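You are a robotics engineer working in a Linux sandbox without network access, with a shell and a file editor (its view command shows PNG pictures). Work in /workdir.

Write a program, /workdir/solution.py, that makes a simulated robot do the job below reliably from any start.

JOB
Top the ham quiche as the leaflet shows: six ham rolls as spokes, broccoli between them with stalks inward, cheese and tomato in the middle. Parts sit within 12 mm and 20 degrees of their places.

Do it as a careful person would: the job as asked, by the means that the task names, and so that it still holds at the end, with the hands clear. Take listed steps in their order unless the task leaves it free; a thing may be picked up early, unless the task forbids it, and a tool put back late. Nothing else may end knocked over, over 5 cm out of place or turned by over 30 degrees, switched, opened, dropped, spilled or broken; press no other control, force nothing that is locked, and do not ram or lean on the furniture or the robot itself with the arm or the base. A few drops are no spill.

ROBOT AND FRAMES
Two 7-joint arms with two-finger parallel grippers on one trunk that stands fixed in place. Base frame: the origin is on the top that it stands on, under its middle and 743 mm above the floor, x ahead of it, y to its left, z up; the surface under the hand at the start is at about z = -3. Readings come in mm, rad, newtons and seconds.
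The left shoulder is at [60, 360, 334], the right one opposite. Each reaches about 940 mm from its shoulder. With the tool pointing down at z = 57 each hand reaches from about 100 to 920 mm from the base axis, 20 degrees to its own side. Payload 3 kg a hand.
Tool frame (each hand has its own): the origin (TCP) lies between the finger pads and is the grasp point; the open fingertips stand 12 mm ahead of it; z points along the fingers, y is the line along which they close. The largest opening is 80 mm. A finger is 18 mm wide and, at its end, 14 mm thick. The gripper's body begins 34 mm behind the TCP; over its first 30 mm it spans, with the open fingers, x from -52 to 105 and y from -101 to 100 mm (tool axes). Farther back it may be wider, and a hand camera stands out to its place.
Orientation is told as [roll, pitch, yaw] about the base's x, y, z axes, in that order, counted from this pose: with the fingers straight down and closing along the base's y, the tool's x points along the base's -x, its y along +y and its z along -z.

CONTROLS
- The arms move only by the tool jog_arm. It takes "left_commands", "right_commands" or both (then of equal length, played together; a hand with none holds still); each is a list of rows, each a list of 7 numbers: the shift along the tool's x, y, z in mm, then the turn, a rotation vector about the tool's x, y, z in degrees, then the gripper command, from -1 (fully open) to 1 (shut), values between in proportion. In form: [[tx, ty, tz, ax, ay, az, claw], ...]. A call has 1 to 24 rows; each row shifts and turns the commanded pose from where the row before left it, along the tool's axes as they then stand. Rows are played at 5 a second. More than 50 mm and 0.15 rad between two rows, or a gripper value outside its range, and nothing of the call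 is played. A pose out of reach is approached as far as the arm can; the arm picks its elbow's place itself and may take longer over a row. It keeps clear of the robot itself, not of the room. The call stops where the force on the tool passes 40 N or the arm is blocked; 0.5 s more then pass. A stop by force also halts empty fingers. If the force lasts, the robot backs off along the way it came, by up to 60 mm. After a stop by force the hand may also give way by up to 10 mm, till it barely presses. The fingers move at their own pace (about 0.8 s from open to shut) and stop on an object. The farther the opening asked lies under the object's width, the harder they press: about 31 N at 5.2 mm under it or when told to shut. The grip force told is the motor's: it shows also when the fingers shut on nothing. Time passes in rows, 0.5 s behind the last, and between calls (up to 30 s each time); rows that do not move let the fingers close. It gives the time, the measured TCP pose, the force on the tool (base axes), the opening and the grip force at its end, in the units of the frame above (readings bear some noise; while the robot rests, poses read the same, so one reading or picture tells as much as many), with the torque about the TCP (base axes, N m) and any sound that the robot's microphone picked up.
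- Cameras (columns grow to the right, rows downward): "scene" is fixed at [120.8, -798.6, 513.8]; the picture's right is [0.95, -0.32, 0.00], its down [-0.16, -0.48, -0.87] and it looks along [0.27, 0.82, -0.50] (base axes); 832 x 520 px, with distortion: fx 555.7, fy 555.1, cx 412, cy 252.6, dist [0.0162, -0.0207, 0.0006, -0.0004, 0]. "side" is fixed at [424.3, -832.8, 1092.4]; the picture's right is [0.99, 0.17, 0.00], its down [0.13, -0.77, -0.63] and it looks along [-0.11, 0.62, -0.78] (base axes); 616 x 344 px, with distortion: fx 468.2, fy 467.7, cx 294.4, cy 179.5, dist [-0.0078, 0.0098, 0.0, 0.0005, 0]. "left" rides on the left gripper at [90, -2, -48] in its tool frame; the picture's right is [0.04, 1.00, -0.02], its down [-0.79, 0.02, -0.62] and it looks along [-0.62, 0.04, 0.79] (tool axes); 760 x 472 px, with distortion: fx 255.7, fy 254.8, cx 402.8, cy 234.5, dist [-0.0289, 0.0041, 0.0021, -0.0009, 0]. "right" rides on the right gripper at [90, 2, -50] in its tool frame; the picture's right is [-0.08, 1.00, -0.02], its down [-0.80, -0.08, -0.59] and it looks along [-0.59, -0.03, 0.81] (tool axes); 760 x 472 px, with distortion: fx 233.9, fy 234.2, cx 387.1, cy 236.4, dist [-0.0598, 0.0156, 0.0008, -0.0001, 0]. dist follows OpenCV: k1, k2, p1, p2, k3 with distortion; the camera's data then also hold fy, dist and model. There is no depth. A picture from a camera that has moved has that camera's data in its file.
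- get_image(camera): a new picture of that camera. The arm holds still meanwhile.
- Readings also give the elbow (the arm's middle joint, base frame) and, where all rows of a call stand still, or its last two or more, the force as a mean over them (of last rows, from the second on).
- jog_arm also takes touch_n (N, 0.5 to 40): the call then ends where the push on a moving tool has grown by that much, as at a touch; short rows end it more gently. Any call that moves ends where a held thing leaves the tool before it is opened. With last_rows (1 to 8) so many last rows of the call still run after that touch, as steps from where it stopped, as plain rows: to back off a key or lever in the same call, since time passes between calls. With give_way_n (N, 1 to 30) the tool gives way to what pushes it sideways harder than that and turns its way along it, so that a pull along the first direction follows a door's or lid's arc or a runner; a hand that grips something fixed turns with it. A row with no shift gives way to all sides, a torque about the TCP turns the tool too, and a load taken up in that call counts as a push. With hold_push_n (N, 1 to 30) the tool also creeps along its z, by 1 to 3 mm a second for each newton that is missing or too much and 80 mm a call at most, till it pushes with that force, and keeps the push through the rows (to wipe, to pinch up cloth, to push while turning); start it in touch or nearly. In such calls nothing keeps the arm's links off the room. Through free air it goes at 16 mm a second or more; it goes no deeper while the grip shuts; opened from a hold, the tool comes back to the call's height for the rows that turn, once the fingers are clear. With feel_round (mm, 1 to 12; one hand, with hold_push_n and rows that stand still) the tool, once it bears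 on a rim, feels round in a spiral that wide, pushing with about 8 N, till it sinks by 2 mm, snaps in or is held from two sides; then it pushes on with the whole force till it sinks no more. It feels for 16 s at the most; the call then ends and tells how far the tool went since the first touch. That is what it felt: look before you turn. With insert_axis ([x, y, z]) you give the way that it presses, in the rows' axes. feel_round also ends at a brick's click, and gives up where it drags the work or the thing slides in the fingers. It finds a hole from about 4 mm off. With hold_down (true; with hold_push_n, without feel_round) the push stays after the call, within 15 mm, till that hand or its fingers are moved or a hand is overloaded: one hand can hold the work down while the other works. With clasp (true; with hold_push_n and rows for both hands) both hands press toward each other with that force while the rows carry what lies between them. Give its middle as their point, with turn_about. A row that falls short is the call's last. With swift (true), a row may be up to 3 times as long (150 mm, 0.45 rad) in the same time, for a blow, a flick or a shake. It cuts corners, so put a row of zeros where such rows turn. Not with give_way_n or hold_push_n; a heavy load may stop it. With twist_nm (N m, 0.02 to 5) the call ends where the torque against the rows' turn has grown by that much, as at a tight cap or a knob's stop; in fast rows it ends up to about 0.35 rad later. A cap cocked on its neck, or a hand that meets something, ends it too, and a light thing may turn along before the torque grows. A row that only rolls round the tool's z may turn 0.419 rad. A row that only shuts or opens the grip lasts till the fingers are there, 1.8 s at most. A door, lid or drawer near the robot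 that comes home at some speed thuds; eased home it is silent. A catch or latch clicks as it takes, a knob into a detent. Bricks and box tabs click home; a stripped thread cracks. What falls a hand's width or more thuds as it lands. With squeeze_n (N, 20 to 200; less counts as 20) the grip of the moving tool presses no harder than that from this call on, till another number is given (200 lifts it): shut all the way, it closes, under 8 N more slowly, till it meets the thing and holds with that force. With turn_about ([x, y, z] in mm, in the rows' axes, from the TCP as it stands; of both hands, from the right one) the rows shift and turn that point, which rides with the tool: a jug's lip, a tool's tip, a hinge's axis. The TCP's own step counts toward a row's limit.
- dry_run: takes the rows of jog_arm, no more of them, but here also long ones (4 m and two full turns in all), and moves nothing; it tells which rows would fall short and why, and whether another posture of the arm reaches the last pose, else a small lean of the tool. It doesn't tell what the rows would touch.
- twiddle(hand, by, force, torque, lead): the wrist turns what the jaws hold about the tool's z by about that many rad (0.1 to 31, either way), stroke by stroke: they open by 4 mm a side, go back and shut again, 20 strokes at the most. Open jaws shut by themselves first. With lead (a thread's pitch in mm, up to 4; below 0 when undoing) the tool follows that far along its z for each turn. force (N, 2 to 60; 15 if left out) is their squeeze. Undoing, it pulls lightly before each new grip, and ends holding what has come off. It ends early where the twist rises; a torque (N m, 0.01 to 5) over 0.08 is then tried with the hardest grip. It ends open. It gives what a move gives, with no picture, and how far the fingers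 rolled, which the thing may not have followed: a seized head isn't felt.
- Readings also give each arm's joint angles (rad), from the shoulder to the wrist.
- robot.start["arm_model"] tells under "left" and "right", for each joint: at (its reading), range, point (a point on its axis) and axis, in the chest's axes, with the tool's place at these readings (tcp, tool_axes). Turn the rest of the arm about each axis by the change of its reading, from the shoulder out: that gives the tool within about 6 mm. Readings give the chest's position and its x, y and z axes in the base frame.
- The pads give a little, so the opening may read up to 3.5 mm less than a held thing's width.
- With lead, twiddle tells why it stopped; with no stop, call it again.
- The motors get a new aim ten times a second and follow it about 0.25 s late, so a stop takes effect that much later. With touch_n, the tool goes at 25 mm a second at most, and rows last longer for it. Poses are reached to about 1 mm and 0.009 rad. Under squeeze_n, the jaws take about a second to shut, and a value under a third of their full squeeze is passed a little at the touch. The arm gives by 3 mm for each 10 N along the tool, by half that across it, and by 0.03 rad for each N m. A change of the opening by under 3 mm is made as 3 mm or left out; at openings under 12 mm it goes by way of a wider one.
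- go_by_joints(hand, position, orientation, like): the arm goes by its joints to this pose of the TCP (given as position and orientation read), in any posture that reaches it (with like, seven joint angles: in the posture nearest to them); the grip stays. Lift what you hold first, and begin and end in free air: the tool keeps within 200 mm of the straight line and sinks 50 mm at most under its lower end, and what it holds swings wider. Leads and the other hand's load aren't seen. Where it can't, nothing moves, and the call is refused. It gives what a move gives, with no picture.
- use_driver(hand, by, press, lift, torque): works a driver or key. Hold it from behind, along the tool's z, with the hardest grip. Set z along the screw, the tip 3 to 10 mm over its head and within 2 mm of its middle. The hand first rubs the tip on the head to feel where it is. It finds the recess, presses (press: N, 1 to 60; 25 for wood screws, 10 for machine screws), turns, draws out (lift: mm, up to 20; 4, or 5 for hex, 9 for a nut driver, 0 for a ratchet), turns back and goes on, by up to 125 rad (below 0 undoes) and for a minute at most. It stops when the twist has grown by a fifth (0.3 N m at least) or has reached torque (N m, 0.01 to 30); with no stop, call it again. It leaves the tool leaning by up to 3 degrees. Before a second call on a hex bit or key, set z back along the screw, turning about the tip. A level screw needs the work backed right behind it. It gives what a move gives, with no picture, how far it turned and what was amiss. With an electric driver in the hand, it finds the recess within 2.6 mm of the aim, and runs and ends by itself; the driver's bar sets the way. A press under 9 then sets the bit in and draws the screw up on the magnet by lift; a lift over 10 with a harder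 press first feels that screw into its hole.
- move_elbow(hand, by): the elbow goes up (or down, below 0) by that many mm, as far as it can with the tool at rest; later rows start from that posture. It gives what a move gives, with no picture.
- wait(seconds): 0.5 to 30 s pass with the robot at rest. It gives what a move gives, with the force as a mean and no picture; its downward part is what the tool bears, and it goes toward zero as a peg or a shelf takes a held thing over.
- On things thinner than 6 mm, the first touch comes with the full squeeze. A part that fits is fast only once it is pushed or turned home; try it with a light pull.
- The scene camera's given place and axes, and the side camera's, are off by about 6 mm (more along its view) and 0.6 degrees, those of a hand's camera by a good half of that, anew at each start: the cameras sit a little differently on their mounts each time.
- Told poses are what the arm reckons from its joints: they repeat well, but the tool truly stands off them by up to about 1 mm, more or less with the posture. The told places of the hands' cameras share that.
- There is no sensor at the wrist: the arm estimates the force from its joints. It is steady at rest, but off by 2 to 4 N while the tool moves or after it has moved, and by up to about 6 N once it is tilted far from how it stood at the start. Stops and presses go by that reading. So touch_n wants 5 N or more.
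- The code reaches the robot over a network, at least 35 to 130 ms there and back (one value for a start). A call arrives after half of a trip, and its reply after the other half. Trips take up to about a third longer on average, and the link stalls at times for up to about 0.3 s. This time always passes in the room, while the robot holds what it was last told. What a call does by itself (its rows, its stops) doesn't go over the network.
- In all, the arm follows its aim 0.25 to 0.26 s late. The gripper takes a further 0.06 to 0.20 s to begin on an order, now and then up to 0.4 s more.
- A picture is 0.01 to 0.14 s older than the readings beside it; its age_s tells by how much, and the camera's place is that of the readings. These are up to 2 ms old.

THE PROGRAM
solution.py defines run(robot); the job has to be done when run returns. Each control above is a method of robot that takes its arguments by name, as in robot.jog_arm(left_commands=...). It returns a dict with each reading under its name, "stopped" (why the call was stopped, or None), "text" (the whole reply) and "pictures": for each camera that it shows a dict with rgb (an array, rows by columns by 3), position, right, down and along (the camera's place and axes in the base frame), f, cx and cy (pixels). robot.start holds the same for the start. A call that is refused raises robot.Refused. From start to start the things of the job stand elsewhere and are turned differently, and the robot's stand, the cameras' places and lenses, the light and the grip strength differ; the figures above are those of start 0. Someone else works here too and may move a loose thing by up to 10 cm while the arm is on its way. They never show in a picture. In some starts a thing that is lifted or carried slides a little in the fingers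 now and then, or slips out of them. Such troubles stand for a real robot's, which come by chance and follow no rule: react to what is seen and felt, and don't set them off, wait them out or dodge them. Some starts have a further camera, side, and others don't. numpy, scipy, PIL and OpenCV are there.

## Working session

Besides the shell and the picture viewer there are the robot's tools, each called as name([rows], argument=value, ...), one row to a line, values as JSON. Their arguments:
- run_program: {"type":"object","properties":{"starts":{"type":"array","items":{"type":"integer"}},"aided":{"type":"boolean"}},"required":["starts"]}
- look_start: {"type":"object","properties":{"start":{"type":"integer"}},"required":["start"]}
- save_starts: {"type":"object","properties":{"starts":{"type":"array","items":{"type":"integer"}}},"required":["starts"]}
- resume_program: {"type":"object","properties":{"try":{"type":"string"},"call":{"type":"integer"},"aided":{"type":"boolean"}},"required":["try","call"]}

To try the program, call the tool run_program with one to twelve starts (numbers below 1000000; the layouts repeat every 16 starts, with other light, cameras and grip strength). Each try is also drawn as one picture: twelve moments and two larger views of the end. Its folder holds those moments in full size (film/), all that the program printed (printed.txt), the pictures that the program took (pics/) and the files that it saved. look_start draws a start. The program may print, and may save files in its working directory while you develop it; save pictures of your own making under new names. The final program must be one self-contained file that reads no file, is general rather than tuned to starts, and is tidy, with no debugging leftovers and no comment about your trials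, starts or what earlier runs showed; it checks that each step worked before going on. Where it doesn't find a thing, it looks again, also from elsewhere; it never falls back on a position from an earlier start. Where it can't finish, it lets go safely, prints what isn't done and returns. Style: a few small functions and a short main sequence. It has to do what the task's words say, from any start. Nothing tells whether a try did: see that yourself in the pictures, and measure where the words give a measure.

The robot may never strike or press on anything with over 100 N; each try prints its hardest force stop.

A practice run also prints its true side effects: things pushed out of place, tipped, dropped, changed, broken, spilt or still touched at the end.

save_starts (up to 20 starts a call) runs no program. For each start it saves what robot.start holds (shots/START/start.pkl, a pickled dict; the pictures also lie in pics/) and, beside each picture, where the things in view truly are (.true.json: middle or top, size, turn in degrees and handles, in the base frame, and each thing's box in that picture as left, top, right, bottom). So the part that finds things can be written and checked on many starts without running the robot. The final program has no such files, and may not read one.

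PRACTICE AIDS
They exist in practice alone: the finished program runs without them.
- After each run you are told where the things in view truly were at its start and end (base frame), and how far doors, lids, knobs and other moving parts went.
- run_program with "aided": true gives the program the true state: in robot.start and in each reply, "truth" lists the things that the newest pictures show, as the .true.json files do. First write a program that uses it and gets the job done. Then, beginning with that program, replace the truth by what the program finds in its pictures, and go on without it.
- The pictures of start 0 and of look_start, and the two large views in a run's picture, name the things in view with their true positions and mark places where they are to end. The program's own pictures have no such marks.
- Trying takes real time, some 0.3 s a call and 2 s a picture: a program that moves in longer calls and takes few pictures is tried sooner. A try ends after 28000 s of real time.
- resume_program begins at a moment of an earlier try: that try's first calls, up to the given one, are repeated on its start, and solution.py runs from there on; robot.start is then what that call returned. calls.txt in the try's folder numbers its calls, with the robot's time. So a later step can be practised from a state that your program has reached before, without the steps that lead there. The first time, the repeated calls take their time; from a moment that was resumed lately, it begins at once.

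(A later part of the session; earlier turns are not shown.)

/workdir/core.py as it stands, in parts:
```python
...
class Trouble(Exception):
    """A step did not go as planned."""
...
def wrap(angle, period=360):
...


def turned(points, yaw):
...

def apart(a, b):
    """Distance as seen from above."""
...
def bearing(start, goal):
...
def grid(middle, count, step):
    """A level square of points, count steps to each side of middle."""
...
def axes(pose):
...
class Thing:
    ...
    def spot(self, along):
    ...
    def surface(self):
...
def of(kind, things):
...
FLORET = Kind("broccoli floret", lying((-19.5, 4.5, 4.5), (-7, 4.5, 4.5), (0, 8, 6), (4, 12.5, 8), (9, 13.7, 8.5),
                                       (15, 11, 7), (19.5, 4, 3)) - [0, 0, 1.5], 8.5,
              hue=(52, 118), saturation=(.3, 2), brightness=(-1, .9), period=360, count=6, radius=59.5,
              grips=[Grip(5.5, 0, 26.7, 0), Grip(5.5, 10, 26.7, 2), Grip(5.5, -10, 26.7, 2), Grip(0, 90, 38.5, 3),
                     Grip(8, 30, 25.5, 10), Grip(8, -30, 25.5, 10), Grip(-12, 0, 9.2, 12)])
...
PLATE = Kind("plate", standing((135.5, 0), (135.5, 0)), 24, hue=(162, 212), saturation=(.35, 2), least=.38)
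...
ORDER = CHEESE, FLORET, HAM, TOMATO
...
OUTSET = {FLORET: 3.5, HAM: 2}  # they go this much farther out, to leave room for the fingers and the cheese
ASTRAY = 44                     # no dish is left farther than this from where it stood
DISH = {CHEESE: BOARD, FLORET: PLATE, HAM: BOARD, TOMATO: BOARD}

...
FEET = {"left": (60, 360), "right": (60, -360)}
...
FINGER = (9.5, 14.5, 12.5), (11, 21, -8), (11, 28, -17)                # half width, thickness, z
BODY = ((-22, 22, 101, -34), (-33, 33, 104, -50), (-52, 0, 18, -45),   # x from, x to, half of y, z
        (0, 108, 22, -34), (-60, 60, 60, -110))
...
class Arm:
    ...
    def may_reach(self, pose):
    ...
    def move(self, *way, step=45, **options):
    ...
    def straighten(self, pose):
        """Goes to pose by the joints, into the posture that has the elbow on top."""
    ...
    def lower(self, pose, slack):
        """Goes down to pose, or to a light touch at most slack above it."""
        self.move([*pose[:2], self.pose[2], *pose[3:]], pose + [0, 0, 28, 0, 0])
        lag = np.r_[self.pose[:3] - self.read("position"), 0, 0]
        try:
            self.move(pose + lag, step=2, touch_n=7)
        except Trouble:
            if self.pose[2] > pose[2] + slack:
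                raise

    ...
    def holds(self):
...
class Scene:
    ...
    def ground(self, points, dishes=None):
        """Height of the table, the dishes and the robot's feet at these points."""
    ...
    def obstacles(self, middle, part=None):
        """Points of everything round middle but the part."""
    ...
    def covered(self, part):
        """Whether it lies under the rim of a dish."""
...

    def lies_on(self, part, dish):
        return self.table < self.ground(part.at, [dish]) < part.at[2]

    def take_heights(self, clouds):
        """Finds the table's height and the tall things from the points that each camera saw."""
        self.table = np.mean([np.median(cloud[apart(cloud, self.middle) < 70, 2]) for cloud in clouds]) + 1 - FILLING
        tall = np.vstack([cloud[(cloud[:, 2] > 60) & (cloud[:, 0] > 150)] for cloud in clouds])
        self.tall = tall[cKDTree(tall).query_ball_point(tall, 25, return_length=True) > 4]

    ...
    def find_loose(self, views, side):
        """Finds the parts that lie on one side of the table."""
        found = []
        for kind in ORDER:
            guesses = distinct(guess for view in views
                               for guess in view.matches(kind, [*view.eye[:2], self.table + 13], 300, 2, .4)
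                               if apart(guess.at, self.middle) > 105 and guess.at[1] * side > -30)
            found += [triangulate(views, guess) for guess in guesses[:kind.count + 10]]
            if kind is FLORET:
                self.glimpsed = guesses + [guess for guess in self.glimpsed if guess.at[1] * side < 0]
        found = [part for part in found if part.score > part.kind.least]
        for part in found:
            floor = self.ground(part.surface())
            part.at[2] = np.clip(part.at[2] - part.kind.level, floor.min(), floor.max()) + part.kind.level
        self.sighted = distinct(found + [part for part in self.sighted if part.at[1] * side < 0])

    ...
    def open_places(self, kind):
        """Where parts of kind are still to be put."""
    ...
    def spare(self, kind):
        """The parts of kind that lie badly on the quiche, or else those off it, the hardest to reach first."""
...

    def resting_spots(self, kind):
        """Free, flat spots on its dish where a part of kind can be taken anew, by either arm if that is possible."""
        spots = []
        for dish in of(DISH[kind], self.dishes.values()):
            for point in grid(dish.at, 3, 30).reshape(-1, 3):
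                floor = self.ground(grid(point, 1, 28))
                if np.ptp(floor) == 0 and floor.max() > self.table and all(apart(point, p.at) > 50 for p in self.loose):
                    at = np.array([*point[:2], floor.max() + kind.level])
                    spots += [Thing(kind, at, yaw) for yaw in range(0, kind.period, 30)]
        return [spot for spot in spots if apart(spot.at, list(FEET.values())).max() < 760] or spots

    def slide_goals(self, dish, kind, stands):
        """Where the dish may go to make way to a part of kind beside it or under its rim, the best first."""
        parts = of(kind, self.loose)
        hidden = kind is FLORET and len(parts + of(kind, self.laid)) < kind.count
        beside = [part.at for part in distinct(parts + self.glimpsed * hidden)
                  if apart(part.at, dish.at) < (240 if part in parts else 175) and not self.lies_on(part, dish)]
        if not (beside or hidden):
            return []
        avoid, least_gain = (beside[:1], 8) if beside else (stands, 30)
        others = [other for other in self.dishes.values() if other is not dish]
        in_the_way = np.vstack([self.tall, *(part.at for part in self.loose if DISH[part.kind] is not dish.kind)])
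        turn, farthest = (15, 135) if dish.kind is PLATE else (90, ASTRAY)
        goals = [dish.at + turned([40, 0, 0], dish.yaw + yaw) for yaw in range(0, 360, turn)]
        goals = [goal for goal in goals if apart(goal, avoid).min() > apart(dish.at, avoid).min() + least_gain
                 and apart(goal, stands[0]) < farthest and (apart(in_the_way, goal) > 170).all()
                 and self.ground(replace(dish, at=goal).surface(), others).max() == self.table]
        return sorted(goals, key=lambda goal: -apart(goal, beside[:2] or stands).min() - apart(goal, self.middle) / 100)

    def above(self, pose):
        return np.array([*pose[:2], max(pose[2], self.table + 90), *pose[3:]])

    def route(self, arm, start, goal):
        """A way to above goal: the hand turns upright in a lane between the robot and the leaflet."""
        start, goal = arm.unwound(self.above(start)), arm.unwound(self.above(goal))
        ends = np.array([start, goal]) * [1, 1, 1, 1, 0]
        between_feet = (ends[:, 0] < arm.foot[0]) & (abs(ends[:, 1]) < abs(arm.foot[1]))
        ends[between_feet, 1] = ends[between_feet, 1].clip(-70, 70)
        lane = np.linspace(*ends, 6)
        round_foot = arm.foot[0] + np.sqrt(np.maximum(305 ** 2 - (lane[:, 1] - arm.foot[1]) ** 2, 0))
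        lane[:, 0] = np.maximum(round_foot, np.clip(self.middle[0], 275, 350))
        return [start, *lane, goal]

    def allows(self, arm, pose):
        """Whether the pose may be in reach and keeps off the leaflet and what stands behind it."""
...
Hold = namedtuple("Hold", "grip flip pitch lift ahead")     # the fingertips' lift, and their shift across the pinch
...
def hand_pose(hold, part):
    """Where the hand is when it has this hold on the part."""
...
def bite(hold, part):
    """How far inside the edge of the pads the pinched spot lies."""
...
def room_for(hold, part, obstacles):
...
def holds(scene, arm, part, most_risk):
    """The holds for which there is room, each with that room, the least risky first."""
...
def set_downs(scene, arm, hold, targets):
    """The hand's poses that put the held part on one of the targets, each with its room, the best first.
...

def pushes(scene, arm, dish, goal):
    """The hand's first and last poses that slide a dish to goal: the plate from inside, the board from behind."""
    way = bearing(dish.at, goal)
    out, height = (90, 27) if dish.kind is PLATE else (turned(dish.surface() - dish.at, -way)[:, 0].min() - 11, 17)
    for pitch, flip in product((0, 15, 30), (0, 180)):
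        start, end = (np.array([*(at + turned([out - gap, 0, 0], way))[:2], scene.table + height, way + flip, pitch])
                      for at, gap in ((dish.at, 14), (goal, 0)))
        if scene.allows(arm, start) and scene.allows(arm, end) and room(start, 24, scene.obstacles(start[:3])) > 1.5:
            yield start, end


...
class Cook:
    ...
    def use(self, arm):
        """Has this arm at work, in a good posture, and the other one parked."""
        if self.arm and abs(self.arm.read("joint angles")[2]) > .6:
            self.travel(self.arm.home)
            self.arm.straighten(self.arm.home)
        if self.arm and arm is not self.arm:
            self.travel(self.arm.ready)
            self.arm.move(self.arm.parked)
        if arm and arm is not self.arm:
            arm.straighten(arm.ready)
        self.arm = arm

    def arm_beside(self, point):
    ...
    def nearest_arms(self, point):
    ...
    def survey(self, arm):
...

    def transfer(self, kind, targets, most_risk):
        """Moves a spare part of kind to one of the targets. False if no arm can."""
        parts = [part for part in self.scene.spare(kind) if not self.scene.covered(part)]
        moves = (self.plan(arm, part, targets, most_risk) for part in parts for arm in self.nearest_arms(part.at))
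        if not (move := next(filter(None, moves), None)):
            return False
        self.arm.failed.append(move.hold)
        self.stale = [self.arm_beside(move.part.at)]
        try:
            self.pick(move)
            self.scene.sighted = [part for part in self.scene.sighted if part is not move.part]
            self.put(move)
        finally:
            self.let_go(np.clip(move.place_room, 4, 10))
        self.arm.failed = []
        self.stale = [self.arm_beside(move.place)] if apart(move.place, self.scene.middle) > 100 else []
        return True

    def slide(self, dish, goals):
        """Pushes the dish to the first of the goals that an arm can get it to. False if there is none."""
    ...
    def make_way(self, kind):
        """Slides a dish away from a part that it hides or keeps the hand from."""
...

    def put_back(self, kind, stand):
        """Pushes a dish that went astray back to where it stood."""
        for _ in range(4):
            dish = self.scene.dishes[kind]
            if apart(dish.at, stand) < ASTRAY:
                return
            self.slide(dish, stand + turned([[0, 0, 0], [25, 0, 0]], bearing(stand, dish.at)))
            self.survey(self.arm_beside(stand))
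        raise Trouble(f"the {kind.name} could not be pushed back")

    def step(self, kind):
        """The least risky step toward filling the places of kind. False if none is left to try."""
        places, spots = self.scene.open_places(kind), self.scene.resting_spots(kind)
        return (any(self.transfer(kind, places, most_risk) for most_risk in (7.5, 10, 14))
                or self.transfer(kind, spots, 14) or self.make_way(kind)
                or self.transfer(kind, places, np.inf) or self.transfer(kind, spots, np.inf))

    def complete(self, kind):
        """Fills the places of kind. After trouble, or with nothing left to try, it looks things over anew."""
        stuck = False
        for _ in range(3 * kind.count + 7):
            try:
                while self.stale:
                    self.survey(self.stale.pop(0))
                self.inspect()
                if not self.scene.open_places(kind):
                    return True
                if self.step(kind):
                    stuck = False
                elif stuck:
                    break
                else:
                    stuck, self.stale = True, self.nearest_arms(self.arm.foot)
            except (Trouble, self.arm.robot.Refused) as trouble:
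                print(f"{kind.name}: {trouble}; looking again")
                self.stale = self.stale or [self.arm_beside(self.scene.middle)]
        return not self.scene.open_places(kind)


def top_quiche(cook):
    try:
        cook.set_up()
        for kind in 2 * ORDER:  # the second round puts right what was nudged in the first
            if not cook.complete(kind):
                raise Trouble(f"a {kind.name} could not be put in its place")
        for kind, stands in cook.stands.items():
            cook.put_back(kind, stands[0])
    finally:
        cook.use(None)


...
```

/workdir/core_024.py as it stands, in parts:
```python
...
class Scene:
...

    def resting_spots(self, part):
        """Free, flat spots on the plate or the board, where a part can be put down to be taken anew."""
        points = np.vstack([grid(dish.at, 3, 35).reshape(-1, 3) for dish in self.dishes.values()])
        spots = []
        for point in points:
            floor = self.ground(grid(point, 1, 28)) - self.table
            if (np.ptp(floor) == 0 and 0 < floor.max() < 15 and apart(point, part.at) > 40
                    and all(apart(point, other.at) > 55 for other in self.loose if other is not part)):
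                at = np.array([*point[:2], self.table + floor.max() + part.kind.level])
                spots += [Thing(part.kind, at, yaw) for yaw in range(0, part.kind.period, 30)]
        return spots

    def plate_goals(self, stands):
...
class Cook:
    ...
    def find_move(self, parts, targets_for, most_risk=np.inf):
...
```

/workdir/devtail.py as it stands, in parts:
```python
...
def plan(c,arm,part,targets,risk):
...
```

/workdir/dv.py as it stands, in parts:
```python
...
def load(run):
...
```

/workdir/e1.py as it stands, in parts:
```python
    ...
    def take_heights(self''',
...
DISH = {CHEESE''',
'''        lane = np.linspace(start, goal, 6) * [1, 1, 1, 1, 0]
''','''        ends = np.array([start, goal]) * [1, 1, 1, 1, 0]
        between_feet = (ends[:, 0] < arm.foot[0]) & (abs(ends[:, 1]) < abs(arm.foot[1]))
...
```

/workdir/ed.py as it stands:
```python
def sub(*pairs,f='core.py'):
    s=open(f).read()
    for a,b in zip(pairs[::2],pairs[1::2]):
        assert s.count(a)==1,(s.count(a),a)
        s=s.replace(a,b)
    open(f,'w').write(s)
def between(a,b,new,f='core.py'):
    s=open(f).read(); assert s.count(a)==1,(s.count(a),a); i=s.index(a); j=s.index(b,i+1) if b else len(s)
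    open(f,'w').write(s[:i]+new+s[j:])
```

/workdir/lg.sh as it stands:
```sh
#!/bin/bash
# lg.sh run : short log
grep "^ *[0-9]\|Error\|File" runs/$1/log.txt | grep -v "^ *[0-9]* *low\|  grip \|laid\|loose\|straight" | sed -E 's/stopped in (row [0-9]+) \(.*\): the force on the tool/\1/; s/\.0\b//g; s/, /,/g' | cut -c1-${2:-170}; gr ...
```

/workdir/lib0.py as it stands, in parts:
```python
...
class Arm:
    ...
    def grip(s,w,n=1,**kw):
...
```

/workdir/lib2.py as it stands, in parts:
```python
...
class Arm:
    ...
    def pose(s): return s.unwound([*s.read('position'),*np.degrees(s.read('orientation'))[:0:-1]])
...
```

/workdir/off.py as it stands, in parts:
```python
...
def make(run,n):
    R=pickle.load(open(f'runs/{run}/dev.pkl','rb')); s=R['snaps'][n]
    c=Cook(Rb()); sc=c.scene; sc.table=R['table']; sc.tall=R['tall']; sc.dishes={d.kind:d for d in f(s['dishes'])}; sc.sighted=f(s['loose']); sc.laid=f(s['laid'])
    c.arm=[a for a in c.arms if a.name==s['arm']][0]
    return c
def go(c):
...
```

```bash
cd /workdir && cat > e4.py <<'EOF'
from ed import *
between('    def put_back(self','    def step(self','')
sub('''        for kind, stands in cook.stands.items():
            cook.put_back(kind, stands[0])
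''','',
'''ASTRAY = 44                     # no dish is left farther than this from where it stood
''','''LEEWAY = 43                     # a dish may be slid this far from where it stood
''',
'''        ends = np.array([start, goal]) * [1, 1, 1, 1, 0]
        between_feet = (ends[:, 0] < arm.foot[0]) & (abs(ends[:, 1]) < abs(arm.foot[1]))
        ends[between_feet, 1] = ends[between_feet, 1].clip(-70, 70)
        lane = np.linspace(*ends, 6)
''','''        lane = np.linspace(start, goal, 6) * [1, 1, 1, 1, 0]
''',
'''        return np.array([*pose[:2], max(pose[2], self.table + 90), *pose[3:]])
''','''        """The pose at carrying height: straight up or, where the arms' feet leave no room, back along the fingers."""
        up = -axes(pose)[:, 2] if pose[0] < FEET["left"][0] else np.array([0, 0, 1])
        return pose + np.r_[up / up[2] * max(self.table + 90 - pose[2], 0), 0, 0]
''',
'''        self.move([*pose[:2], self.pose[2], *pose[3:]], pose + [0, 0, 28, 0, 0])
''','''        back = self.pose[:3] - pose[:3]
        self.move(pose + np.r_[28 * back / norm(back), 0, 0])
''',
'BODY = ((-22, 22, 101, -34)','BODY = ((-17, 17, 101, -34)',
'''        found = [part for part in found if part.score > part.kind.least]
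''','''        found = [part for part in found if part.score > part.kind.least and (apart(self.tall, part.at) > 40).all()]
''')
between('    def slide_goals(self','    def above(self','''    def wanted_near(self, dish, kind, stand):
        """Spots beside the dish, or under the rim as it first stood, where a part of kind lies or may be hidden."""
        parts = of(kind, self.loose)
        if any(self.table < self.ground(part.at, [dish]) < part.at[2] for part in parts):
            return []   # what lies on the dish comes first
        spots = [part.at for part in parts if apart(part.at, dish.at) < 230]
        if kind is FLORET and len(parts + of(kind, self.laid)) < kind.count:
            spots += [guess.at for guess in self.glimpsed if 112 < apart(guess.at, dish.at) < 175][:2]
            spots += [stand + turned([125, 0, 0], yaw) for yaw in range(0, 360, 45)]
        return spots

    def slide_goals(self, dish, kind, stands):
        """Where the dish may go to leave such spots barer than it has so far, the best first."""
        others = [other for other in self.dishes.values() if other is not dish]
        in_the_way = np.vstack([self.tall, *(part.at for part in self.loose if DISH[part.kind] is not dish.kind)])
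        spots, found = self.wanted_near(dish, kind, stands[0]), []
        for yaw in range(0, 360, 15 if dish.kind is PLATE else 90):
            goal = stands[0] + turned([LEEWAY, 0, 0], dish.yaw + yaw)
            gains = [max(apart(spot, goal) - apart(spot, stands).max(), 0) for spot in spots]
            if (max(gains, default=0) > 10 and (apart(in_the_way, goal) > 175).all()
                    and self.ground(replace(dish, at=goal).surface(), others).max() == self.table):
                found.append((sum(gains) + apart(goal, self.middle) / 10, goal))
        return [goal for _, goal in sorted(found, key=lambda entry: -entry[0])]

''')
between('    def lies_on(self','    def take_heights','')
EOF
python3 e4.py; awk 'length>120' core.py; python3 - <<'EOF'
from off import *
for r in ('037_start4','037_start5','037_start8'):
    print(r,list(pickle.load(open(f'runs/{r}/dev.pkl','rb'))['snaps']))
import glob
# nearest tall point to any true loose part
for r in sorted(glob.glob('runs/02[14]_*')+glob.glob('runs/037_*')):
    R=pickle.load(open(r+'/dev.pkl','rb')); s=R['snaps'][min(R['snaps'])]
    print(r[5:].replace('_start',':'),'%.0f'%min(apart(R['tall'],p[1]).min() for p in s['loose']),[ '%.0f'%apart(R['tall'],p[1]).min() for p in s['dishes'] if p[0]=='plate'],end='; ')
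EOF
python3 off.py 037_start4:249:299 037_start5:123 2>&1 | cut -c1-200 | tail
```

```text
037_start4 [123, 154, 172, 194, 212, 230, 249, 293, 343, 432]
037_start5 [123, 217, 307, 514]
037_start8 [121, 139, 160, 179, 219, 284, 304, 346, 396, 416, 434, 508]
021:1 152 ['195']; 021:11 151 ['218']; 021:12 135 ['189']; 021:2 158 ['250']; 021:3 169 ['245']; 021:9 159 ['245']; 024:0 168 ['214']; 024:10 149 ['234']; 024:13 149 ['202']; 024:14 186 ['222']; 024:15 171 ['208']; 024:27 154 ['226']; 024:4 176 ['214']; 024:5 162 ['224']; 024:6 152 ['207']; 024:7 96 ['285']; 024:8 165 ['209']; 037:10 148 ['233']; 037:13 150 ['203']; 037:4 176 ['215']; 037:5 161 ['223']; 037:7 114 ['288']; 037:8 170 ['217']; 037_start4 249  SLIDE left [331. 363.  21.  75.  30.] True dry 1 0s
037_start4 299Traceback (most recent call last):
  File "/workdir/off.py", line 35, in <module>
    print(run,n,end=''); go(make(run,n))
                            ~~~~^^^^^^^
  File "/workdir/off.py", line 24, in make
    R=pickle.load(open(f'runs/{run}/dev.pkl','rb')); s=R['snaps'][n]
                                                       ~~~~~~~~~~^^^
KeyError: 299
```

```bash
cd /workdir && sed -i "s/sc.laid=f(s\['laid'\])$/sc.laid=f(s['laid']); sc.glimpsed=f(s.get('glimpsed',[])); c.stands={K[k]:list(np.array(v)) for k,v in s.get('stands',{}).items()}/" off.py && python3 off.py 037_start4:249:293 037_start5:123:217 037_start8:179:219:434 2>&1 | sed 's/np.float64//' | cut -c1-200 | tail; cat core.py devtail.py > solution.py
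```

```text
037_start4 249  SLIDE left [377. 252.  21. -30.   0.] True dry 1 0s
037_start4 293  MOVE right b [191. 360.   3.] 300 (5.5, 10) (180, -15, (2.5), -6) room 5.0 bite 2.7 [247 -21  48 370 -15] True dry 2 1s
037_start5 123  MOVE right c [  10. -243.    8.] 0 (0, 165) (0, 48, (-2.5), 6) room 7.2 bite 3.9 [266 146  38 195  48] True dry 2 2s
037_start5 217  MOVE left c [  12. -243.    2.] 0 (0, 120) (180, -15, (2.5), 0) room 12.8 bite 2.4 [272 148  43 510 -15] True dry 2 0s
037_start8 179  MOVE left b [319. 271.  11.] 316 (5.5, -10) (0, 48, (5.0), 3) room 1.6 bite 2.4 [ 376 -165   52  290   48] True dry 2 4s
037_start8 219  MOVE right b [164. 248.   7.] 69 (5.5, 10) (180, 10, (2.5), 6) room 7.2 bite 3.6 [ 371 -158   43  490   10] True dry 4 3s
037_start8 434False dry 0 1s
```

run_program(starts=[4,5,8,11], aided=true)

```text
start 4: the program ran to its end; ended at 702 s after 447 calls; force stops 0; side effects: none; picture: runs/039_start4/film.png
truly, at the start (base frame, mm): ham quiche middle [321.0, -19.0, 18.0], turned -103.0 degrees; broccoli floret middle [287.0, 344.0, 7.0], turned 105.0 degrees; broccoli floret middle [190.0, 360.0, 3.0], turned -58.0 degrees; broccoli floret middle [277.0, 241.0, 7.0], turned 138.0 degrees; broccoli floret middle [381.0, 483.0, 3.0], turned -64.0 degrees; broccoli floret middle [352.0, 305.0, 7.0], turned -28.0 degrees; broccoli floret middle [330.0, 246.0, 7.0], turned 135.0 degrees; ham roll middle [291.0, -187.0, 13.0], turned 157.0 degrees; ham roll middle [298.0, -242.0, 13.0], turned 3.0 degrees; ham roll middle [284.0, -297.0, 13.0], turned -162.0 degrees; ham roll middle [369.0, -183.0, 13.0], turned -53.0 degrees; ham roll middle [388.0, -231.0, 13.0], turned 16.0 degrees; ham roll middle [380.0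, -297.0, 13.0], turned -123.0 degrees; goat cheese round middle [311.0, -432.0, 6.0], turned -46.0 degrees; cherry tomato half middle [231.0, -306.0, 8.0], turned 146.0 degrees; quiche leaflet middle [599.0, 88.0, 127.0], turned -87.0 degrees
truly, at the end (base frame, mm): ham quiche middle [321.0, -19.0, 18.0], turned -103.0 degrees; broccoli floret middle [355.0, 35.0, 29.0], turned 69.0 degrees; broccoli floret middle [190.0, 360.0, 3.0], turned -58.0 degrees; broccoli floret middle [384.0, -19.0, 29.0], turned 0.0 degrees; broccoli floret middle [288.0, 35.0, 29.0], turned 116.0 degrees; broccoli floret middle [291.0, -75.0, 29.0], turned -120.0 degrees; broccoli floret middle [353.0, -75.0, 29.0], turned -60.0 degrees; ham roll middle [291.0, -187.0, 13.0], turned 157.0 degrees; ham roll middle [298.0, -242.0, 13.0], turned 3.0 degrees; ham roll middle [284.0, -297.0, 13.0], turned -162.0 degrees; ham roll middle [369.0, -183.0, 13.0], turned -53.0 degrees; ham roll middle [388.0, -231.0, 13.0], turned 16.0 degrees; ham roll middle [380.0, -297.0, 13.0], turned -123.0 degrees; goat cheese round middle [322.0, -19.0, 27.0], turned 102.0 degrees; cherry tomato half middle [231.0, -306.0, 8.0], turned 146.0 degrees; small juice bottle middle [332.0, 690.0, 46.0], turned 96.0 degrees
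truly, parts that move: window handle turns from 0 (shut) to 90 (open) degrees: 0 at the start, 0 to 0 on the way, 0 at the end
broccoli floret: the left arm fell short; looking again
Not done: a broccoli floret could not be put in its place

start 5: the program ran to its end; ended at 2439 s after 1582 calls; force stops 0; side effects: none; picture: runs/039_start5/film.png
truly, at the start (base frame, mm): ham quiche middle [272.0, 147.0, 19.0], turned -123.0 degrees; broccoli floret middle [313.0, 499.0, 8.0], turned -68.0 degrees; broccoli floret middle [265.0, 434.0, 8.0], turned 45.0 degrees; broccoli floret middle [270.0, 385.0, 8.0], turned 16.0 degrees; broccoli floret middle [388.0, 480.0, 8.0], turned 106.0 degrees; broccoli floret middle [376.0, 400.0, 8.0], turned 88.0 degrees; broccoli floret middle [336.0, 363.0, 8.0], turned -172.0 degrees; ham roll middle [127.0, -57.0, 13.0], turned -25.0 degrees; ham roll middle [120.0, -104.0, 13.0], turned -15.0 degrees; ham roll middle [90.0, -153.0, 13.0], turned -10.0 degrees; ham roll middle [211.0, -51.0, 13.0], turned 157.0 degrees; ham roll middle [209.0, -106.0, 13.0], turned 10.0 degrees; ham roll middle [184.0, -168.0, 13.0], turned 50.0 degrees; goat cheese round middle [10.0, -243.0, 8.0], turned -159.0 degrees; cherry tomato half middle [58.0, -72.0, 10.0], turned -63.0 degrees; quiche leaflet middle [498.0, 68.0, 128.0], turned -104.0 degrees
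truly, at the end (base frame, mm): ham quiche middle [272.0, 147.0, 19.0], turned -123.0 degrees; broccoli floret middle [336.0, 147.0, 30.0], turned 1.0 degrees; broccoli floret middle [326.0, 467.0, 8.0], turned 1.0 degrees; broccoli floret middle [239.0, 94.0, 30.0], turned -120.0 degrees; broccoli floret middle [388.0, 480.0, 8.0], turned 106.0 degrees; broccoli floret middle [303.0, 94.0, 30.0], turned -59.0 degrees; broccoli floret middle [206.0, 148.0, 30.0], turned 180.0 degrees; ham roll middle [163.0, -67.0, 13.0], turned -25.0 degrees; ham roll middle [156.0, -113.0, 13.0], turned -15.0 degrees; ham roll middle [126.0, -163.0, 13.0], turned -10.0 degrees; ham roll middle [246.0, -60.0, 13.0], turned 157.0 degrees; ham roll middle [245.0, -115.0, 13.0], turned 11.0 degrees; ham roll middle [220.0, -178.0, 13.0], turned 50.0 degrees; goat cheese round middle [273.0, 149.0, 28.0], turned 109.0 degrees; cherry tomato half middle [63.0, -72.0, 4.0], turned -57.0 degrees; window handle middle [565.0, -439.0, 482.0], turned to 0.0 degrees (shut 0.0, open 90.0)
truly, parts that move: window handle turns from 0 (shut) to 90 (open) degrees: 0 at the start, 0 to 0 on the way, 0 at the end
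broccoli floret: stopped in row 9 (left hand): the held thing left the tool; looking again
Not done: a broccoli floret could not be put in its place

start 8: the program ran to its end; ended at 1073 s after 604 calls; force stops 0; side effects: none; picture: runs/039_start8/film.png
truly, at the start (base frame, mm): ham quiche middle [339.0, -103.0, 22.0], turned -82.0 degrees; broccoli floret middle [280.0, 240.0, 11.0], turned -65.0 degrees; broccoli floret middle [164.0, 246.0, 7.0], turned 66.0 degrees; broccoli floret middle [320.0, 270.0, 11.0], turned -44.0 degrees; broccoli floret middle [273.0, 195.0, 11.0], turned -153.0 degrees; broccoli floret middle [336.0, 125.0, 11.0], turned -100.0 degrees; ham roll middle [315.0, -306.0, 17.0], turned -145.0 degrees; ham roll middle [321.0, -388.0, 17.0], turned 90.0 degrees; ham roll middle [371.0, -415.0, 17.0], turned -153.0 degrees; ham roll middle [394.0, -275.0, 17.0], turned -105.0 degrees; ham roll middle [422.0, -334.0, 17.0], turned 11.0 degrees; ham roll middle [446.0, -388.0, 17.0], turned -31.0 degrees; goat cheese round middle [338.0, -515.0, 12.0], turned -57.0 degrees; cherry tomato half middle [240.0, -369.0, 7.0], turned -59.0 degrees; quiche leaflet middle [607.0, -67.0, 131.0], turned -80.0 degrees; ham board middle [395.0, -385.0, 4.0], turned -66.0 degrees
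truly, at the end (base frame, mm): ham quiche middle [340.0, -104.0, 22.0], turned -82.0 degrees; broccoli floret middle [309.0, -159.0, 33.0], turned -121.0 degrees; broccoli floret middle [278.0, -103.0, 33.0], turned 180.0 degrees; broccoli floret middle [370.0, -49.0, 33.0], turned 58.0 degrees; broccoli floret middle [371.0, -159.0, 33.0], turned -59.0 degrees; broccoli floret middle [404.0, -105.0, 33.0], turned 1.0 degrees; broccoli floret middle [309.0, -49.0, 33.0], turned 119.0 degrees; ham roll middle [390.0, -76.0, 33.0], turned -150.0 degrees; ham roll middle [339.0, -47.0, 33.0], turned 90.0 degrees; ham roll middle [389.0, -134.0, 33.0], turned -31.0 degrees; ham roll middle [340.0, -162.0, 33.0], turned -91.0 degrees; ham roll middle [291.0, -134.0, 33.0], turned 30.0 degrees; ham roll middle [294.0, -79.0, 33.0], turned 150.0 degrees; goat cheese round middle [341.0, -104.0, 31.0], turned 5.0 degrees; cherry tomato half middle [340.0, -103.0, 46.0], turned 1.0 degrees; small juice bottle middle [301.0, 596.0, 50.0], turned 99.0 degrees
The quiche is topped.

start 11: the program ran to its end; ended at 960 s after 562 calls; force stops 0; side effects: none; picture: runs/039_start11/film.png
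truly, at the start (base frame, mm): ham quiche middle [331.0, 143.0, 21.0], turned 175.0 degrees; broccoli floret middle [281.0, 516.0, 10.0], turned -146.0 degrees; broccoli floret middle [298.0, 458.0, 10.0], turned -134.0 degrees; broccoli floret middle [303.0, 379.0, 10.0], turned -72.0 degrees; broccoli floret middle [379.0, 499.0, 10.0], turned 135.0 degrees; broccoli floret middle [341.0, 457.0, 10.0], turned -131.0 degrees; broccoli floret middle [377.0, 384.0, 10.0], turned 57.0 degrees; ham roll middle [305.0, -29.0, 15.0], turned -135.0 degrees; ham roll middle [276.0, -93.0, 15.0], turned -176.0 degrees; ham roll middle [275.0, -168.0, 15.0], turned 45.0 degrees; ham roll middle [368.0, -46.0, 15.0], turned -63.0 degrees; ham roll middle [347.0, -97.0, 15.0], turned 163.0 degrees; ham roll middle [375.0, -138.0, 15.0], turned 22.0 degrees; goat cheese round middle [373.0, -206.0, 14.0], turned -113.0 degrees; cherry tomato half middle [286.0, -214.0, 16.0], turned 60.0 degrees; quiche leaflet middle [588.0, 140.0, 130.0], turned -90.0 degrees
truly, at the end (base frame, mm): ham quiche middle [331.0, 143.0, 21.0], turned 175.0 degrees; broccoli floret middle [399.0, 142.0, 32.0], turned 3.0 degrees; broccoli floret middle [266.0, 143.0, 32.0], turned 179.0 degrees; broccoli floret middle [362.0, 88.0, 32.0], turned -58.0 degrees; broccoli floret middle [363.0, 196.0, 32.0], turned 58.0 degrees; broccoli floret middle [300.0, 198.0, 32.0], turned 119.0 degrees; broccoli floret middle [299.0, 88.0, 32.0], turned -122.0 degrees; ham roll middle [281.0, 115.0, 31.0], turned -150.0 degrees; ham roll middle [284.0, 171.0, 31.0], turned 150.0 degrees; ham roll middle [331.0, 88.0, 31.0], turned 90.0 degrees; ham roll middle [379.0, 171.0, 31.0], turned -150.0 degrees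; ham roll middle [381.0, 115.0, 31.0], turned 150.0 degrees; ham roll middle [331.0, 199.0, 31.0], turned 90.0 degrees; goat cheese round middle [332.0, 142.0, 30.0], turned -83.0 degrees; cherry tomato half middle [333.0, 142.0, 45.0], turned 120.0 degrees; small juice bottle middle [384.0, 833.0, 49.0], turned 91.0 degrees
truly, parts that move: window handle turns from 0 (shut) to 90 (open) degrees: 0 at the start, 0 to 0 on the way, 0 at the end
The quiche is topped.
```

```bash
cd /workdir; ./lg.sh 039_start4 400 | awk '$1>=400' | head -14; echo; ./lg.sh 039_start5 170 | grep -v "plan.* c\[" | head -24
```

```text
  441 plan left b[381.6,482.8,2.9]296(0.66) 2 targets risk 10 True 2 dry 0s 
  441 MOVE call 278 left b[381.6,482.8,2.9]296(0.66) (5.5,-10) (180,0,5,-6) room 26.3 -> [286,45,52,290,0] room 3.4
  476 plan left b[290.8,40.7,29.4]120(0.68) 2 targets risk 14 True 2 dry 0s 
  476 MOVE call 296 left b[290.8,40.7,29.4]120(0.68) (5.5,-10) (180,-15,2.5,3) room 3.1 -> [289,37,39,290,-15] room 4.9
  509 SLIDE call 311 p[311.3,289.7,18.4]0(0.69) 21 goals [[348.5,268.2,18.4]]
  524 slid True
  583 plan right b[190.6,359.6,2.9]301(0.72) 156 targets risk 14 False 1 dry 1s short: row 8,9 (row 8: the arm would meet the robot's body; short b
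  583 SLIDE call 355 p[346,271.1,18.4]0(0.69) 0 goals []
  583 slid False
  583 plan right b[190.6,359.6,2.9]301(0.72) 156 targets risk inf False 5 dry 1s short: row 8,9 (row 8: the arm would meet the other arm; short by 8
  695 plan right b[190.4,360.1,2.9]300(0.73) 156 targets risk 14 False 1 dry 1s short: row 8,9 (row 8: the arm would meet the robot's body; short b
  695 SLIDE call 440 p[345.9,271.3,18.4]0(0.69) 0 goals []
  695 slid False
  695 plan right b[190.4,360.1,2.9]300(0.73) 156 targets risk inf False 5 dry 1s short: row 8,9 (row 8: the arm would meet the other arm; short by 7

  127 set up call 120 table -5.2 tall 4201 [[0.8,2,-8.4,-0.1,-0,0.2],[2.4,3,8.4,-0,-0.2,0.1]]
  197 SLIDE call 166 B[146,-143.2,-0.2]76(0.76) 2 goals [[156.4,-101.4,-0.2]]
  215 slid True
  294 MOVE call 242 right c[12.3,-243.4,1.3]0(0.89) (0,75) (0,48,2.5,3) room 5.7 -> [153,-210,23,75,48] room 5.3
  391 MOVE call 301 right c[153.1,-213.7,11.3]0(0.84) (0,75) (0,40,2.5,0) room 10 -> [212,-243,24,405,40] room 9
  412 TROUBLE in jog row 15 changed by as mu 
  471 MOVE call 351 left c[211.4,-243.6,11.3]0(0.81) (0,135) (180,48,2.5,3) room 14.6 -> [271,145,40,615,48] room 5.9
  524 plan right b[264.3,434.1,7.3]46(0.80) 6 targets risk 7.5 False 1 dry 0s short: row 7,9 (row 7: the arm is stretched; short by 22 mm and 0
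  532 MOVE call 381 left b[312,499.9,7.3]292(0.76) (5.5,0) (180,20,2.5,0) room 13.5 -> [341,148,40,180,20] room 4.1
  585 plan right b[264.3,434.1,7.3]46(0.80) 5 targets risk 7.5 False 1 dry 0s short: row 7,8,9 (row 7: the arm would meet the other arm; short b
  593 MOVE call 407 left b[375.9,400,7.3]89(0.79) (5.5,0) (180,0,2.5,-3) room 8.3 -> [308,86,40,480,0] room 3.4
  641 plan right b[264.3,434.1,7.3]46(0.80) 4 targets risk 7.5 False 1 dry 0s short: row 7,8,9 (row 7: the arm would meet the other arm; short b
  649 plan left b[269.1,384.9,7.3]17(0.72) 4 targets risk 10 True 2 dry 0s 
  649 MOVE call 432 left b[269.1,384.9,7.3]17(0.72) (5.5,0) (0,30,2.5,0) room 4 -> [238,88,40,240,30] room 5.5
  684 plan left b[264.3,434.1,7.3]46(0.80) 48 targets risk 14 True 2 dry 0s 
  684 MOVE call 451 left b[264.3,434.1,7.3]46(0.80) (5.5,0) (0,30,2.5,0) room 9.7 -> [330,433,18,330,30] room 13.7
  778 plan left b[324.6,436.5,7.3]333(0.68) 24 targets risk 14 True 2 dry 0s 
  778 MOVE call 506 left b[324.6,436.5,7.3]333(0.68) (5.5,0) (0,10,2.5,0) room 15.5 -> [328,491,16,300,10] room 11.2
  867 plan left b[335.6,363.1,7.3]191(0.67) 60 targets risk 14 True 2 dry 0s 
  867 MOVE call 561 left b[335.6,363.1,7.3]191(0.67) (0,90) (0,30,2.5,0) room 6.9 -> [295,406,18,330,30] room 14.1
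  954 MOVE call 617 right b[295.9,405.9,7.3]238(0.81) (5.5,0) (180,0,5,-6) room 20 -> [198,148,46,360,0] room 4.1
 1001 plan left b[324.6,496.9,7.3]301(0.75) 96 targets risk 14 True 2 dry 0s 
 1001 MOVE call 639 left b[324.6,496.9,7.3]301(0.75) (5.5,0) (0,0,2.5,0) room 11.9 -> [360,403,15,330,0] room 21
 1077 plan left b[354.6,405.5,7.3]330(0.72) 72 targets risk 14 True 2 dry 0s 
```

```bash
cd /workdir && grep -B7 -A3 "fell short" runs/039_start4/log.txt | grep -v "laid\|loose" | cut -c1-330; grep -B6 "fell short" runs/024_start15/log.txt | grep -v "laid\|loose" | cut -c1-230; python3 - <<'EOF'
from off import *
import core
R=pickle.load(open('runs/039_start4/dev.pkl','rb')); print(list(R['snaps']))
c=make('039_start4',max(R['snaps'])); sc=c.scene; p=sc.spare(FLORET)[0]; a=c.arms[0]; ob=sc.obstacles(p.at,p)
for g in FLORET.grips[1:4]:
  for fl in (0,180):
    for pi in (44,48,53):
      for lift in (2.5,5):
        h=Hold(g,fl,pi,lift,3); pose=hand_pose(h,p)
        if abs(wrap(pose[3]))<60: print(h.grip[:2],h[1:],pose.round(),sc.allows(a,pose),a.may_reach(pose),round(room_for(h,p,ob),1),round(bite(h,p),1))
EOF
```

```text
  346   low [357.2, 302.6, 15.8, 341.9, 20.0] err [0.1, -0.6, 0.7] F [-2.9, -1.8, -0.8] w 41.0 0.2 J [1.0, 0.4, -0.7, 2.7, 0.5, 0.5, -0.5]
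  348   grip 0.0 24.5 18.5
  360   low [287.8, -79.0, 39.3, 250.0, 20.0] err [0.1, -0.9, -0.3] F [-1.4, -0.3, 1.0] w 24.5 18.4 J [1.7, 0.6, -0.6, 2.2, 0.1, 0.7, -0.8]
  377   straight [2.2, 0.0, -1.2, 2.5, 0.0, 0.6, 0.9] 374.0 [1.8, 0.0, -0.9, 2.5, 0.0, 0.6, 0.9] None
  377 plan left b[381.3,482.8,2.9]297(0.66) 2 targets risk 10 True 2 dry 0s 
  377 MOVE call 235 left b[381.3,482.8,2.9]297(0.66) (5.5, -10) (180.0, 0.0, 5.0, -6.0) room 24.9 -> [286.0, 45.0, 52.0, 290.0, 0.0] room 3.4
  385 TROUBLE in jog the left arm fell short ([384.0, 471.0, 12.0, 105.0, 0.0], [387.0, 472.0, 33.0, 105.0, 0.0], [2.33, -0.28, -2.86, 2.8, -0.78, 0.1, 2.07], "left joints allow a turn about the tool's z of: [6.109, 0.0]")
  395   straight [2.5, 0.6, -1.5, 2.5, 0.8, 0.8, 0.3] 391.6 [1.1, 0.0, -0.2, 2.5, 0.0, 0.6, 0.9] None
  395   low [346.1, 389.0, 19.3, 416.1, 10.0] err [0.7, -0.9, 0.0] F [1.4, 0.7, -0.3] w 23.5 0.1 J [2.1, -0.4, -2.5, 2.9, -0.8, 0.2, 1.3]
  396   grip 0.0 7.8 20.7
  410   low [373.8, 146.8, 42.8, 240.0, 10.0] err [-0.1, 0.6, -0.3] F [-1.8, 0.7, 0.5] w 7.6 20.8 J [2.6, -0.6, -2.1, 2.6, -1.3, 0.7, -0.5]
  429   straight [2.0, -0.0, -1.0, 2.5, 0.0, 0.6, 0.9] 426.2 [2.0, 0.0, -1.0, 2.5, 0.0, 0.6, 0.9] None
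  429 MOVE call 250 left b[357.9,505.3,11.3]114(0.81) (-12, 0, 0) (0, 0, 2.5) room 9.3 -> [400.0, 104.0, 41.0, 0.0, 0.0] room 13.4
  439 TROUBLE in jog the left arm fell short ([363.0, 495.0, 18.0, 115.0, 0.0], [362.0, 495.0, 39.0, 115.0, 1.0], [2.26, -0.23, -2.87, 2.85, -0.69, 0.09, 2.08], "left joints allow a turn about the tool's z of: [6.109, 0.0]")
[123, 154, 171, 195, 214, 231, 276, 294, 311, 351, 434]
(5.5, 10) (0, 44, 2.5, 3) [195. 353.  12. 310.  44.] False True -6.3 3.7
(5.5, 10) (0, 44, 5, 3) [195. 353.  15. 310.  44.] False True -4.5 1.9
(5.5, 10) (0, 48, 2.5, 3) [195. 353.  12. 310.  48.] False True -8.8 4.2
(5.5, 10) (0, 48, 5, 3) [195. 353.  15. 310.  48.] False True -7.6 2.4
(5.5, 10) (0, 53, 2.5, 3) [195. 353.  12. 310.  53.] True True -13.4 3.8
(5.5, 10) (0, 53, 5, 3) [195. 353.  14. 310.  53.] True True -11.4 1.8
(0, 90) (0, 44, 2.5, 3) [193. 362.  12. 390.  44.] False True -2.3 3.7
(0, 90) (0, 44, 5, 3) [193. 362.  15. 390.  44.] False True -1.6 1.9
(0, 90) (0, 48, 2.5, 3) [193. 362.  12. 390.  48.] True True -2.7 4.2
(0, 90) (0, 48, 5, 3) [193. 362.  15. 390.  48.] True True -1.8 2.4
(0, 90) (0, 53, 2.5, 3) [193. 362.  12. 390.  53.] True True -4.3 3.8
(0, 90) (0, 53, 5, 3) [193. 362.  14. 390.  53.] True True -2.6 1.8
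```

```bash
cd /workdir && cat > e5.py <<'EOF'
from ed import *
sub('''            self.arm.straighten(self.arm.home)
''','''            self.arm.straighten(self.arm.home + [0, 0, 90, 0, 0])
''',
'''LEEWAY = 43                     # a dish may be slid this far from where it stood
''','''LEEWAY = 43                     # a dish may be left this far from where it stood
''',
'''        for yaw in range(0, 360, 15 if dish.kind is PLATE else 90):
            goal = stands[0] + turned([LEEWAY, 0, 0], dish.yaw + yaw)
''','''        distances, turn = ((LEEWAY, 60, 80), 15) if dish.kind is PLATE else ((LEEWAY,), 90)
        for distance, yaw in product(distances, range(0, 360, turn)):
            goal = stands[0] + turned([distance, 0, 0], dish.yaw + yaw)
''',
'''found.append((sum(gains) + apart(goal, self.middle) / 10, goal))
        return [goal for _, goal in sorted(found, key=lambda entry: -entry[0])]''',
'''found.append((distance, -sum(gains) - apart(goal, self.middle) / 10, goal))
        return [goal for *_, goal in sorted(found, key=lambda entry: entry[:2])]''',
'''        return [spot for spot in spots if apart(spot.at, list(FEET.values())).max() < 760] or spots
''','''        return spots
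''',
'''"""Free, flat spots on its dish where a part of kind can be taken anew, by either arm if that is possible."""''',
'''"""Free, flat spots for a part of kind on its dish."""''',
'''def pushes(scene''','''def stopovers(scene, arms, kind):
    """The resting spots from which some arm may well take a part of kind on to an open place."""
    targets = [(place, scene.obstacles(place.at)) for place in scene.open_places(kind)]
    plain = product([grip for grip in kind.grips if not grip.risk], (0, 180), (0, 20, 40), [5], [0])
    onward = [(arm, hold) for arm, hold in product(arms, map(Hold._make, plain)) if set_downs(scene, arm, hold, targets)]
    return [spot for spot in scene.resting_spots(kind)
            if any(scene.allows(arm, hand_pose(hold, spot)) for arm, hold in onward)]


def pushes(scene''',
'''    def step(self, kind):''','''    def put_back(self, kind, stand):
        """Pushes a dish that was slid far back to where it stood."""
        for _ in range(4):
            dish = self.scene.dishes[kind]
            if apart(dish.at, stand) < LEEWAY + 2:
                return
            self.slide(dish, stand + turned([[0, 0, 0], [25, 0, 0]], bearing(stand, dish.at)))
            self.survey(self.arm_beside(stand))
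        raise Trouble(f"the {kind.name} could not be pushed back")

    def step(self, kind):''',
'''        places, spots = self.scene.open_places(kind), self.scene.resting_spots(kind)
        return (any(self.transfer(kind, places, most_risk) for most_risk in (7.5, 10, 14))
                or self.transfer(kind, spots, 14) or self.make_way(kind)
''','''        places = self.scene.open_places(kind)
        if any(self.transfer(kind, places, most_risk) for most_risk in (7.5, 10, 14)):
            return True
        spots = stopovers(self.scene, self.arms, kind)
        return (self.transfer(kind, spots, 14) or self.make_way(kind)
''',
'''        for kind in 2 * ORDER:  # the second round puts right what was nudged in the first
            if not cook.complete(kind):
                raise Trouble(f"a {kind.name} could not be put in its place")
''','''        # The second round puts right what was nudged in the first.
        unfinished = next((kind for kind in 2 * ORDER if not cook.complete(kind)), None)
        for kind, stands in cook.stands.items():
            cook.put_back(kind, stands[0])
        if unfinished:
            raise Trouble(f"a {unfinished.name} could not be put in its place, and the later steps were left out")
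''')
EOF
python3 e5.py; awk 'length>120' core.py; python3 - <<'EOF' 2>&1 | sed 's/np.float64//' | cut -c1-200 | tail -20
from off import *
print(list(pickle.load(open(f'runs/039_start5/dev.pkl','rb'))['snaps'])[:12])
c=make('039_start4',351); print(c.scene.slide_goals(c.scene.dishes[PLATE],FLORET,c.stands[PLATE]+[c.scene.dishes[PLATE].at]))
c.scene.dishes[PLATE].at[:2]=341,241; p=c.scene.spare(FLORET)[0]
for h,r in holds(c.scene,c.arms[0],p,99): print(h.grip[:2],h[1:],round(r,1))
go(make('024_start7',523))
S=list(pickle.load(open(f'runs/039_start5/dev.pkl','rb'))['snaps'])
for n in S[2:4]+S[7:10]: go(make('039_start5',n))
EOF
```

```text
    onward = [(arm, hold) for arm, hold in product(arms, map(Hold._make, plain)) if set_downs(scene, arm, hold, targets)]
[123, 213, 287, 346, 370, 398, 423, 449, 502, 557, 612, 632]
[array([341.3       , 237.73847577,  18.4       ])]
(0, 90) (0, 48, (2.5), 3) 2.1
(0, 90) (0, 48, (5.0), 3) 2.7
(0, 90) (0, 48, (2.5), 0) 2.0
  MOVE right h [ 354. -418.   12.] -1 (0, 0) (0, 0, 5, 0) room 30.0 bite 2.9 [ 347 -471   22   60    0] True dry 2 0s
  MOVE right c [ 153. -214.   11.] 0 (0, 75) (0, 40, (2.5), 0) room 10.0 bite 1.6 [ 212 -243   24  405   40] True dry 6 2s
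  MOVE left c [ 211. -244.   11.] 0 (0, 135) (180, 48, (2.5), 3) room 14.6 bite 2.7 [271 145  40 615  48] True dry 2 1s
  MOVE left b [336. 363.   7.] 190 (0, 90) (0, 30, (2.5), 0) room 7.2 bite 4.3 [355 436  18 300  30] True dry 2 4s
  MOVE left b [325. 437.   7.] 333 (8, -30) (0, 30, (2.5), 0) room 13.8 bite 4.3 [308 209  52  30  30] True dry 2 4s
  MOVE left b [336. 363.   7.] 191 (0, 90) (0, 30, (2.5), 0) room 6.9 bite 4.3 [325 436  18 300  30] True dry 2 4s
```

```bash
cd /workdir && cat > e6.py <<'EOF'
from ed import *
between('    def resting_spots(self','    def wanted_near','''    def resting_spots(self, part):
        """Free, flat spots for the part on its dish."""
        others, spots = [other.at for other in self.loose if other is not part], []
        for dish in of(DISH[part.kind], self.dishes.values()):
            for point in grid(dish.at, 3, 30).reshape(-1, 3):
                floor = self.ground(grid(point, 1, 28))
                if floor.min() == floor.max() > self.table and all(apart(point, at) > 50 for at in others):
                    at = np.array([*point[:2], floor.max() + part.kind.level])
                    spots += [Thing(part.kind, at, yaw) for yaw in range(0, part.kind.period, 30)]
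        return spots

''')
between('def stopovers(','def pushes(','''def stopovers(scene, arms, part):
    """The resting spots from which some arm, as upright as may be, can likely take the part on to an open place."""
    targets = [(place, scene.obstacles(place.at, part)) for place in scene.open_places(part.kind)]
    for pitch in 0, 20, 40:
        plain = [Hold(grip, flip, pitch, 5, 0) for grip in part.kind.grips if not grip.risk for flip in (0, 180)]
        onward = [(arm, hold) for arm, hold in product(arms, plain) if set_downs(scene, arm, hold, targets)]
        if spots := [spot for spot in scene.resting_spots(part)
                     if any(scene.allows(arm, hand_pose(hold, spot)) for arm, hold in onward)]:
            return spots
    return []


''')
sub('''    def transfer(self, kind, targets, most_risk):
        """Moves a spare part of kind to one of the targets. False if no arm can."""
        parts = [part for part in self.scene.spare(kind) if not self.scene.covered(part)]
        moves = (self.plan(arm, part, targets, most_risk) for part in parts for arm in self.nearest_arms(part.at))
        if not (move := next(filter(None, moves), None)):
            return False
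''','''    def find_move(self, kind, most_risk, stopover):
        for part in self.scene.spare(kind):
            targets = stopovers(self.scene, self.arms, part) if stopover else self.scene.open_places(kind)
            for arm in self.nearest_arms(part.at):
                if not self.scene.covered(part) and (move := self.plan(arm, part, targets, most_risk)):
                    return move
        return None

    def transfer(self, kind, most_risk=np.inf, stopover=False):
        """Moves a spare part of kind to an open place, or to a stopover on its dish. False if no arm can."""
        if not (move := self.find_move(kind, most_risk, stopover)):
            return False
''')
between('        places = self.scene.open_places(kind)\n        if any','    def complete(self','''        return (any(self.transfer(kind, most_risk) for most_risk in (7.5, 10, 14))
                or self.transfer(kind, 14, stopover=True) or self.make_way(kind)
                or self.transfer(kind) or self.transfer(kind, stopover=True))

''')
EOF
python3 e6.py; awk 'length>120' core.py; python3 off.py 024_start7:523 039_start5:213:287:346:449:502:557:612:632 2>&1 | sed 's/np.float64//' | cut -c1-200 | tail -20;  cat core.py devtail.py > solution.py
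```

```text
024_start7 523  MOVE right h [ 354. -418.   12.] -1 (0, 0) (0, 10, 5, -3) room 30.0 bite 2.2 [ 346 -353   24   60   10] True dry 2 0s
039_start5 213  MOVE left c [  12. -243.    1.] 0 (0, 165) (0, 48, (2.5), 3) room 10.5 bite 2.7 [271 145  40 255  48] True dry 2 1s
039_start5 287  MOVE right c [ 153. -214.   11.] 0 (0, 75) (0, 40, (2.5), 0) room 10.0 bite 1.6 [ 152 -213   24   75   40] True dry 6 3s
039_start5 346  MOVE left c [ 211. -244.   11.] 0 (0, 135) (180, 48, (2.5), 3) room 14.6 bite 2.7 [271 145  40 615  48] True dry 2 2s
039_start5 449  MOVE left b [336. 363.   7.] 190 (0, 90) (0, 30, (2.5), 0) room 7.2 bite 4.3 [325 406  18 300  30] True dry 2 5s
039_start5 502  MOVE left b [325. 437.   7.] 333 (0, 90) (0, 10, (2.5), 0) room 22.6 bite 4.6 [355 436  16 300  10] True dry 2 4s
039_start5 557  MOVE left b [336. 363.   7.] 191 (0, 90) (0, 30, (2.5), 0) room 6.9 bite 4.3 [325 406  18 300  30] True dry 2 4s
039_start5 612  MOVE right b [296. 406.   7.] 238 (5.5, 0) (180, 0, (5.0), -6) room 20.0 bite 3.0 [198 148  46 360   0] True dry 2 0s
039_start5 632  MOVE left b [325. 497.   7.] 301 (5.5, 0) (0, 0, (2.5), 0) room 11.9 bite 5.9 [350 433  15 210   0] True dry 2 3s
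```

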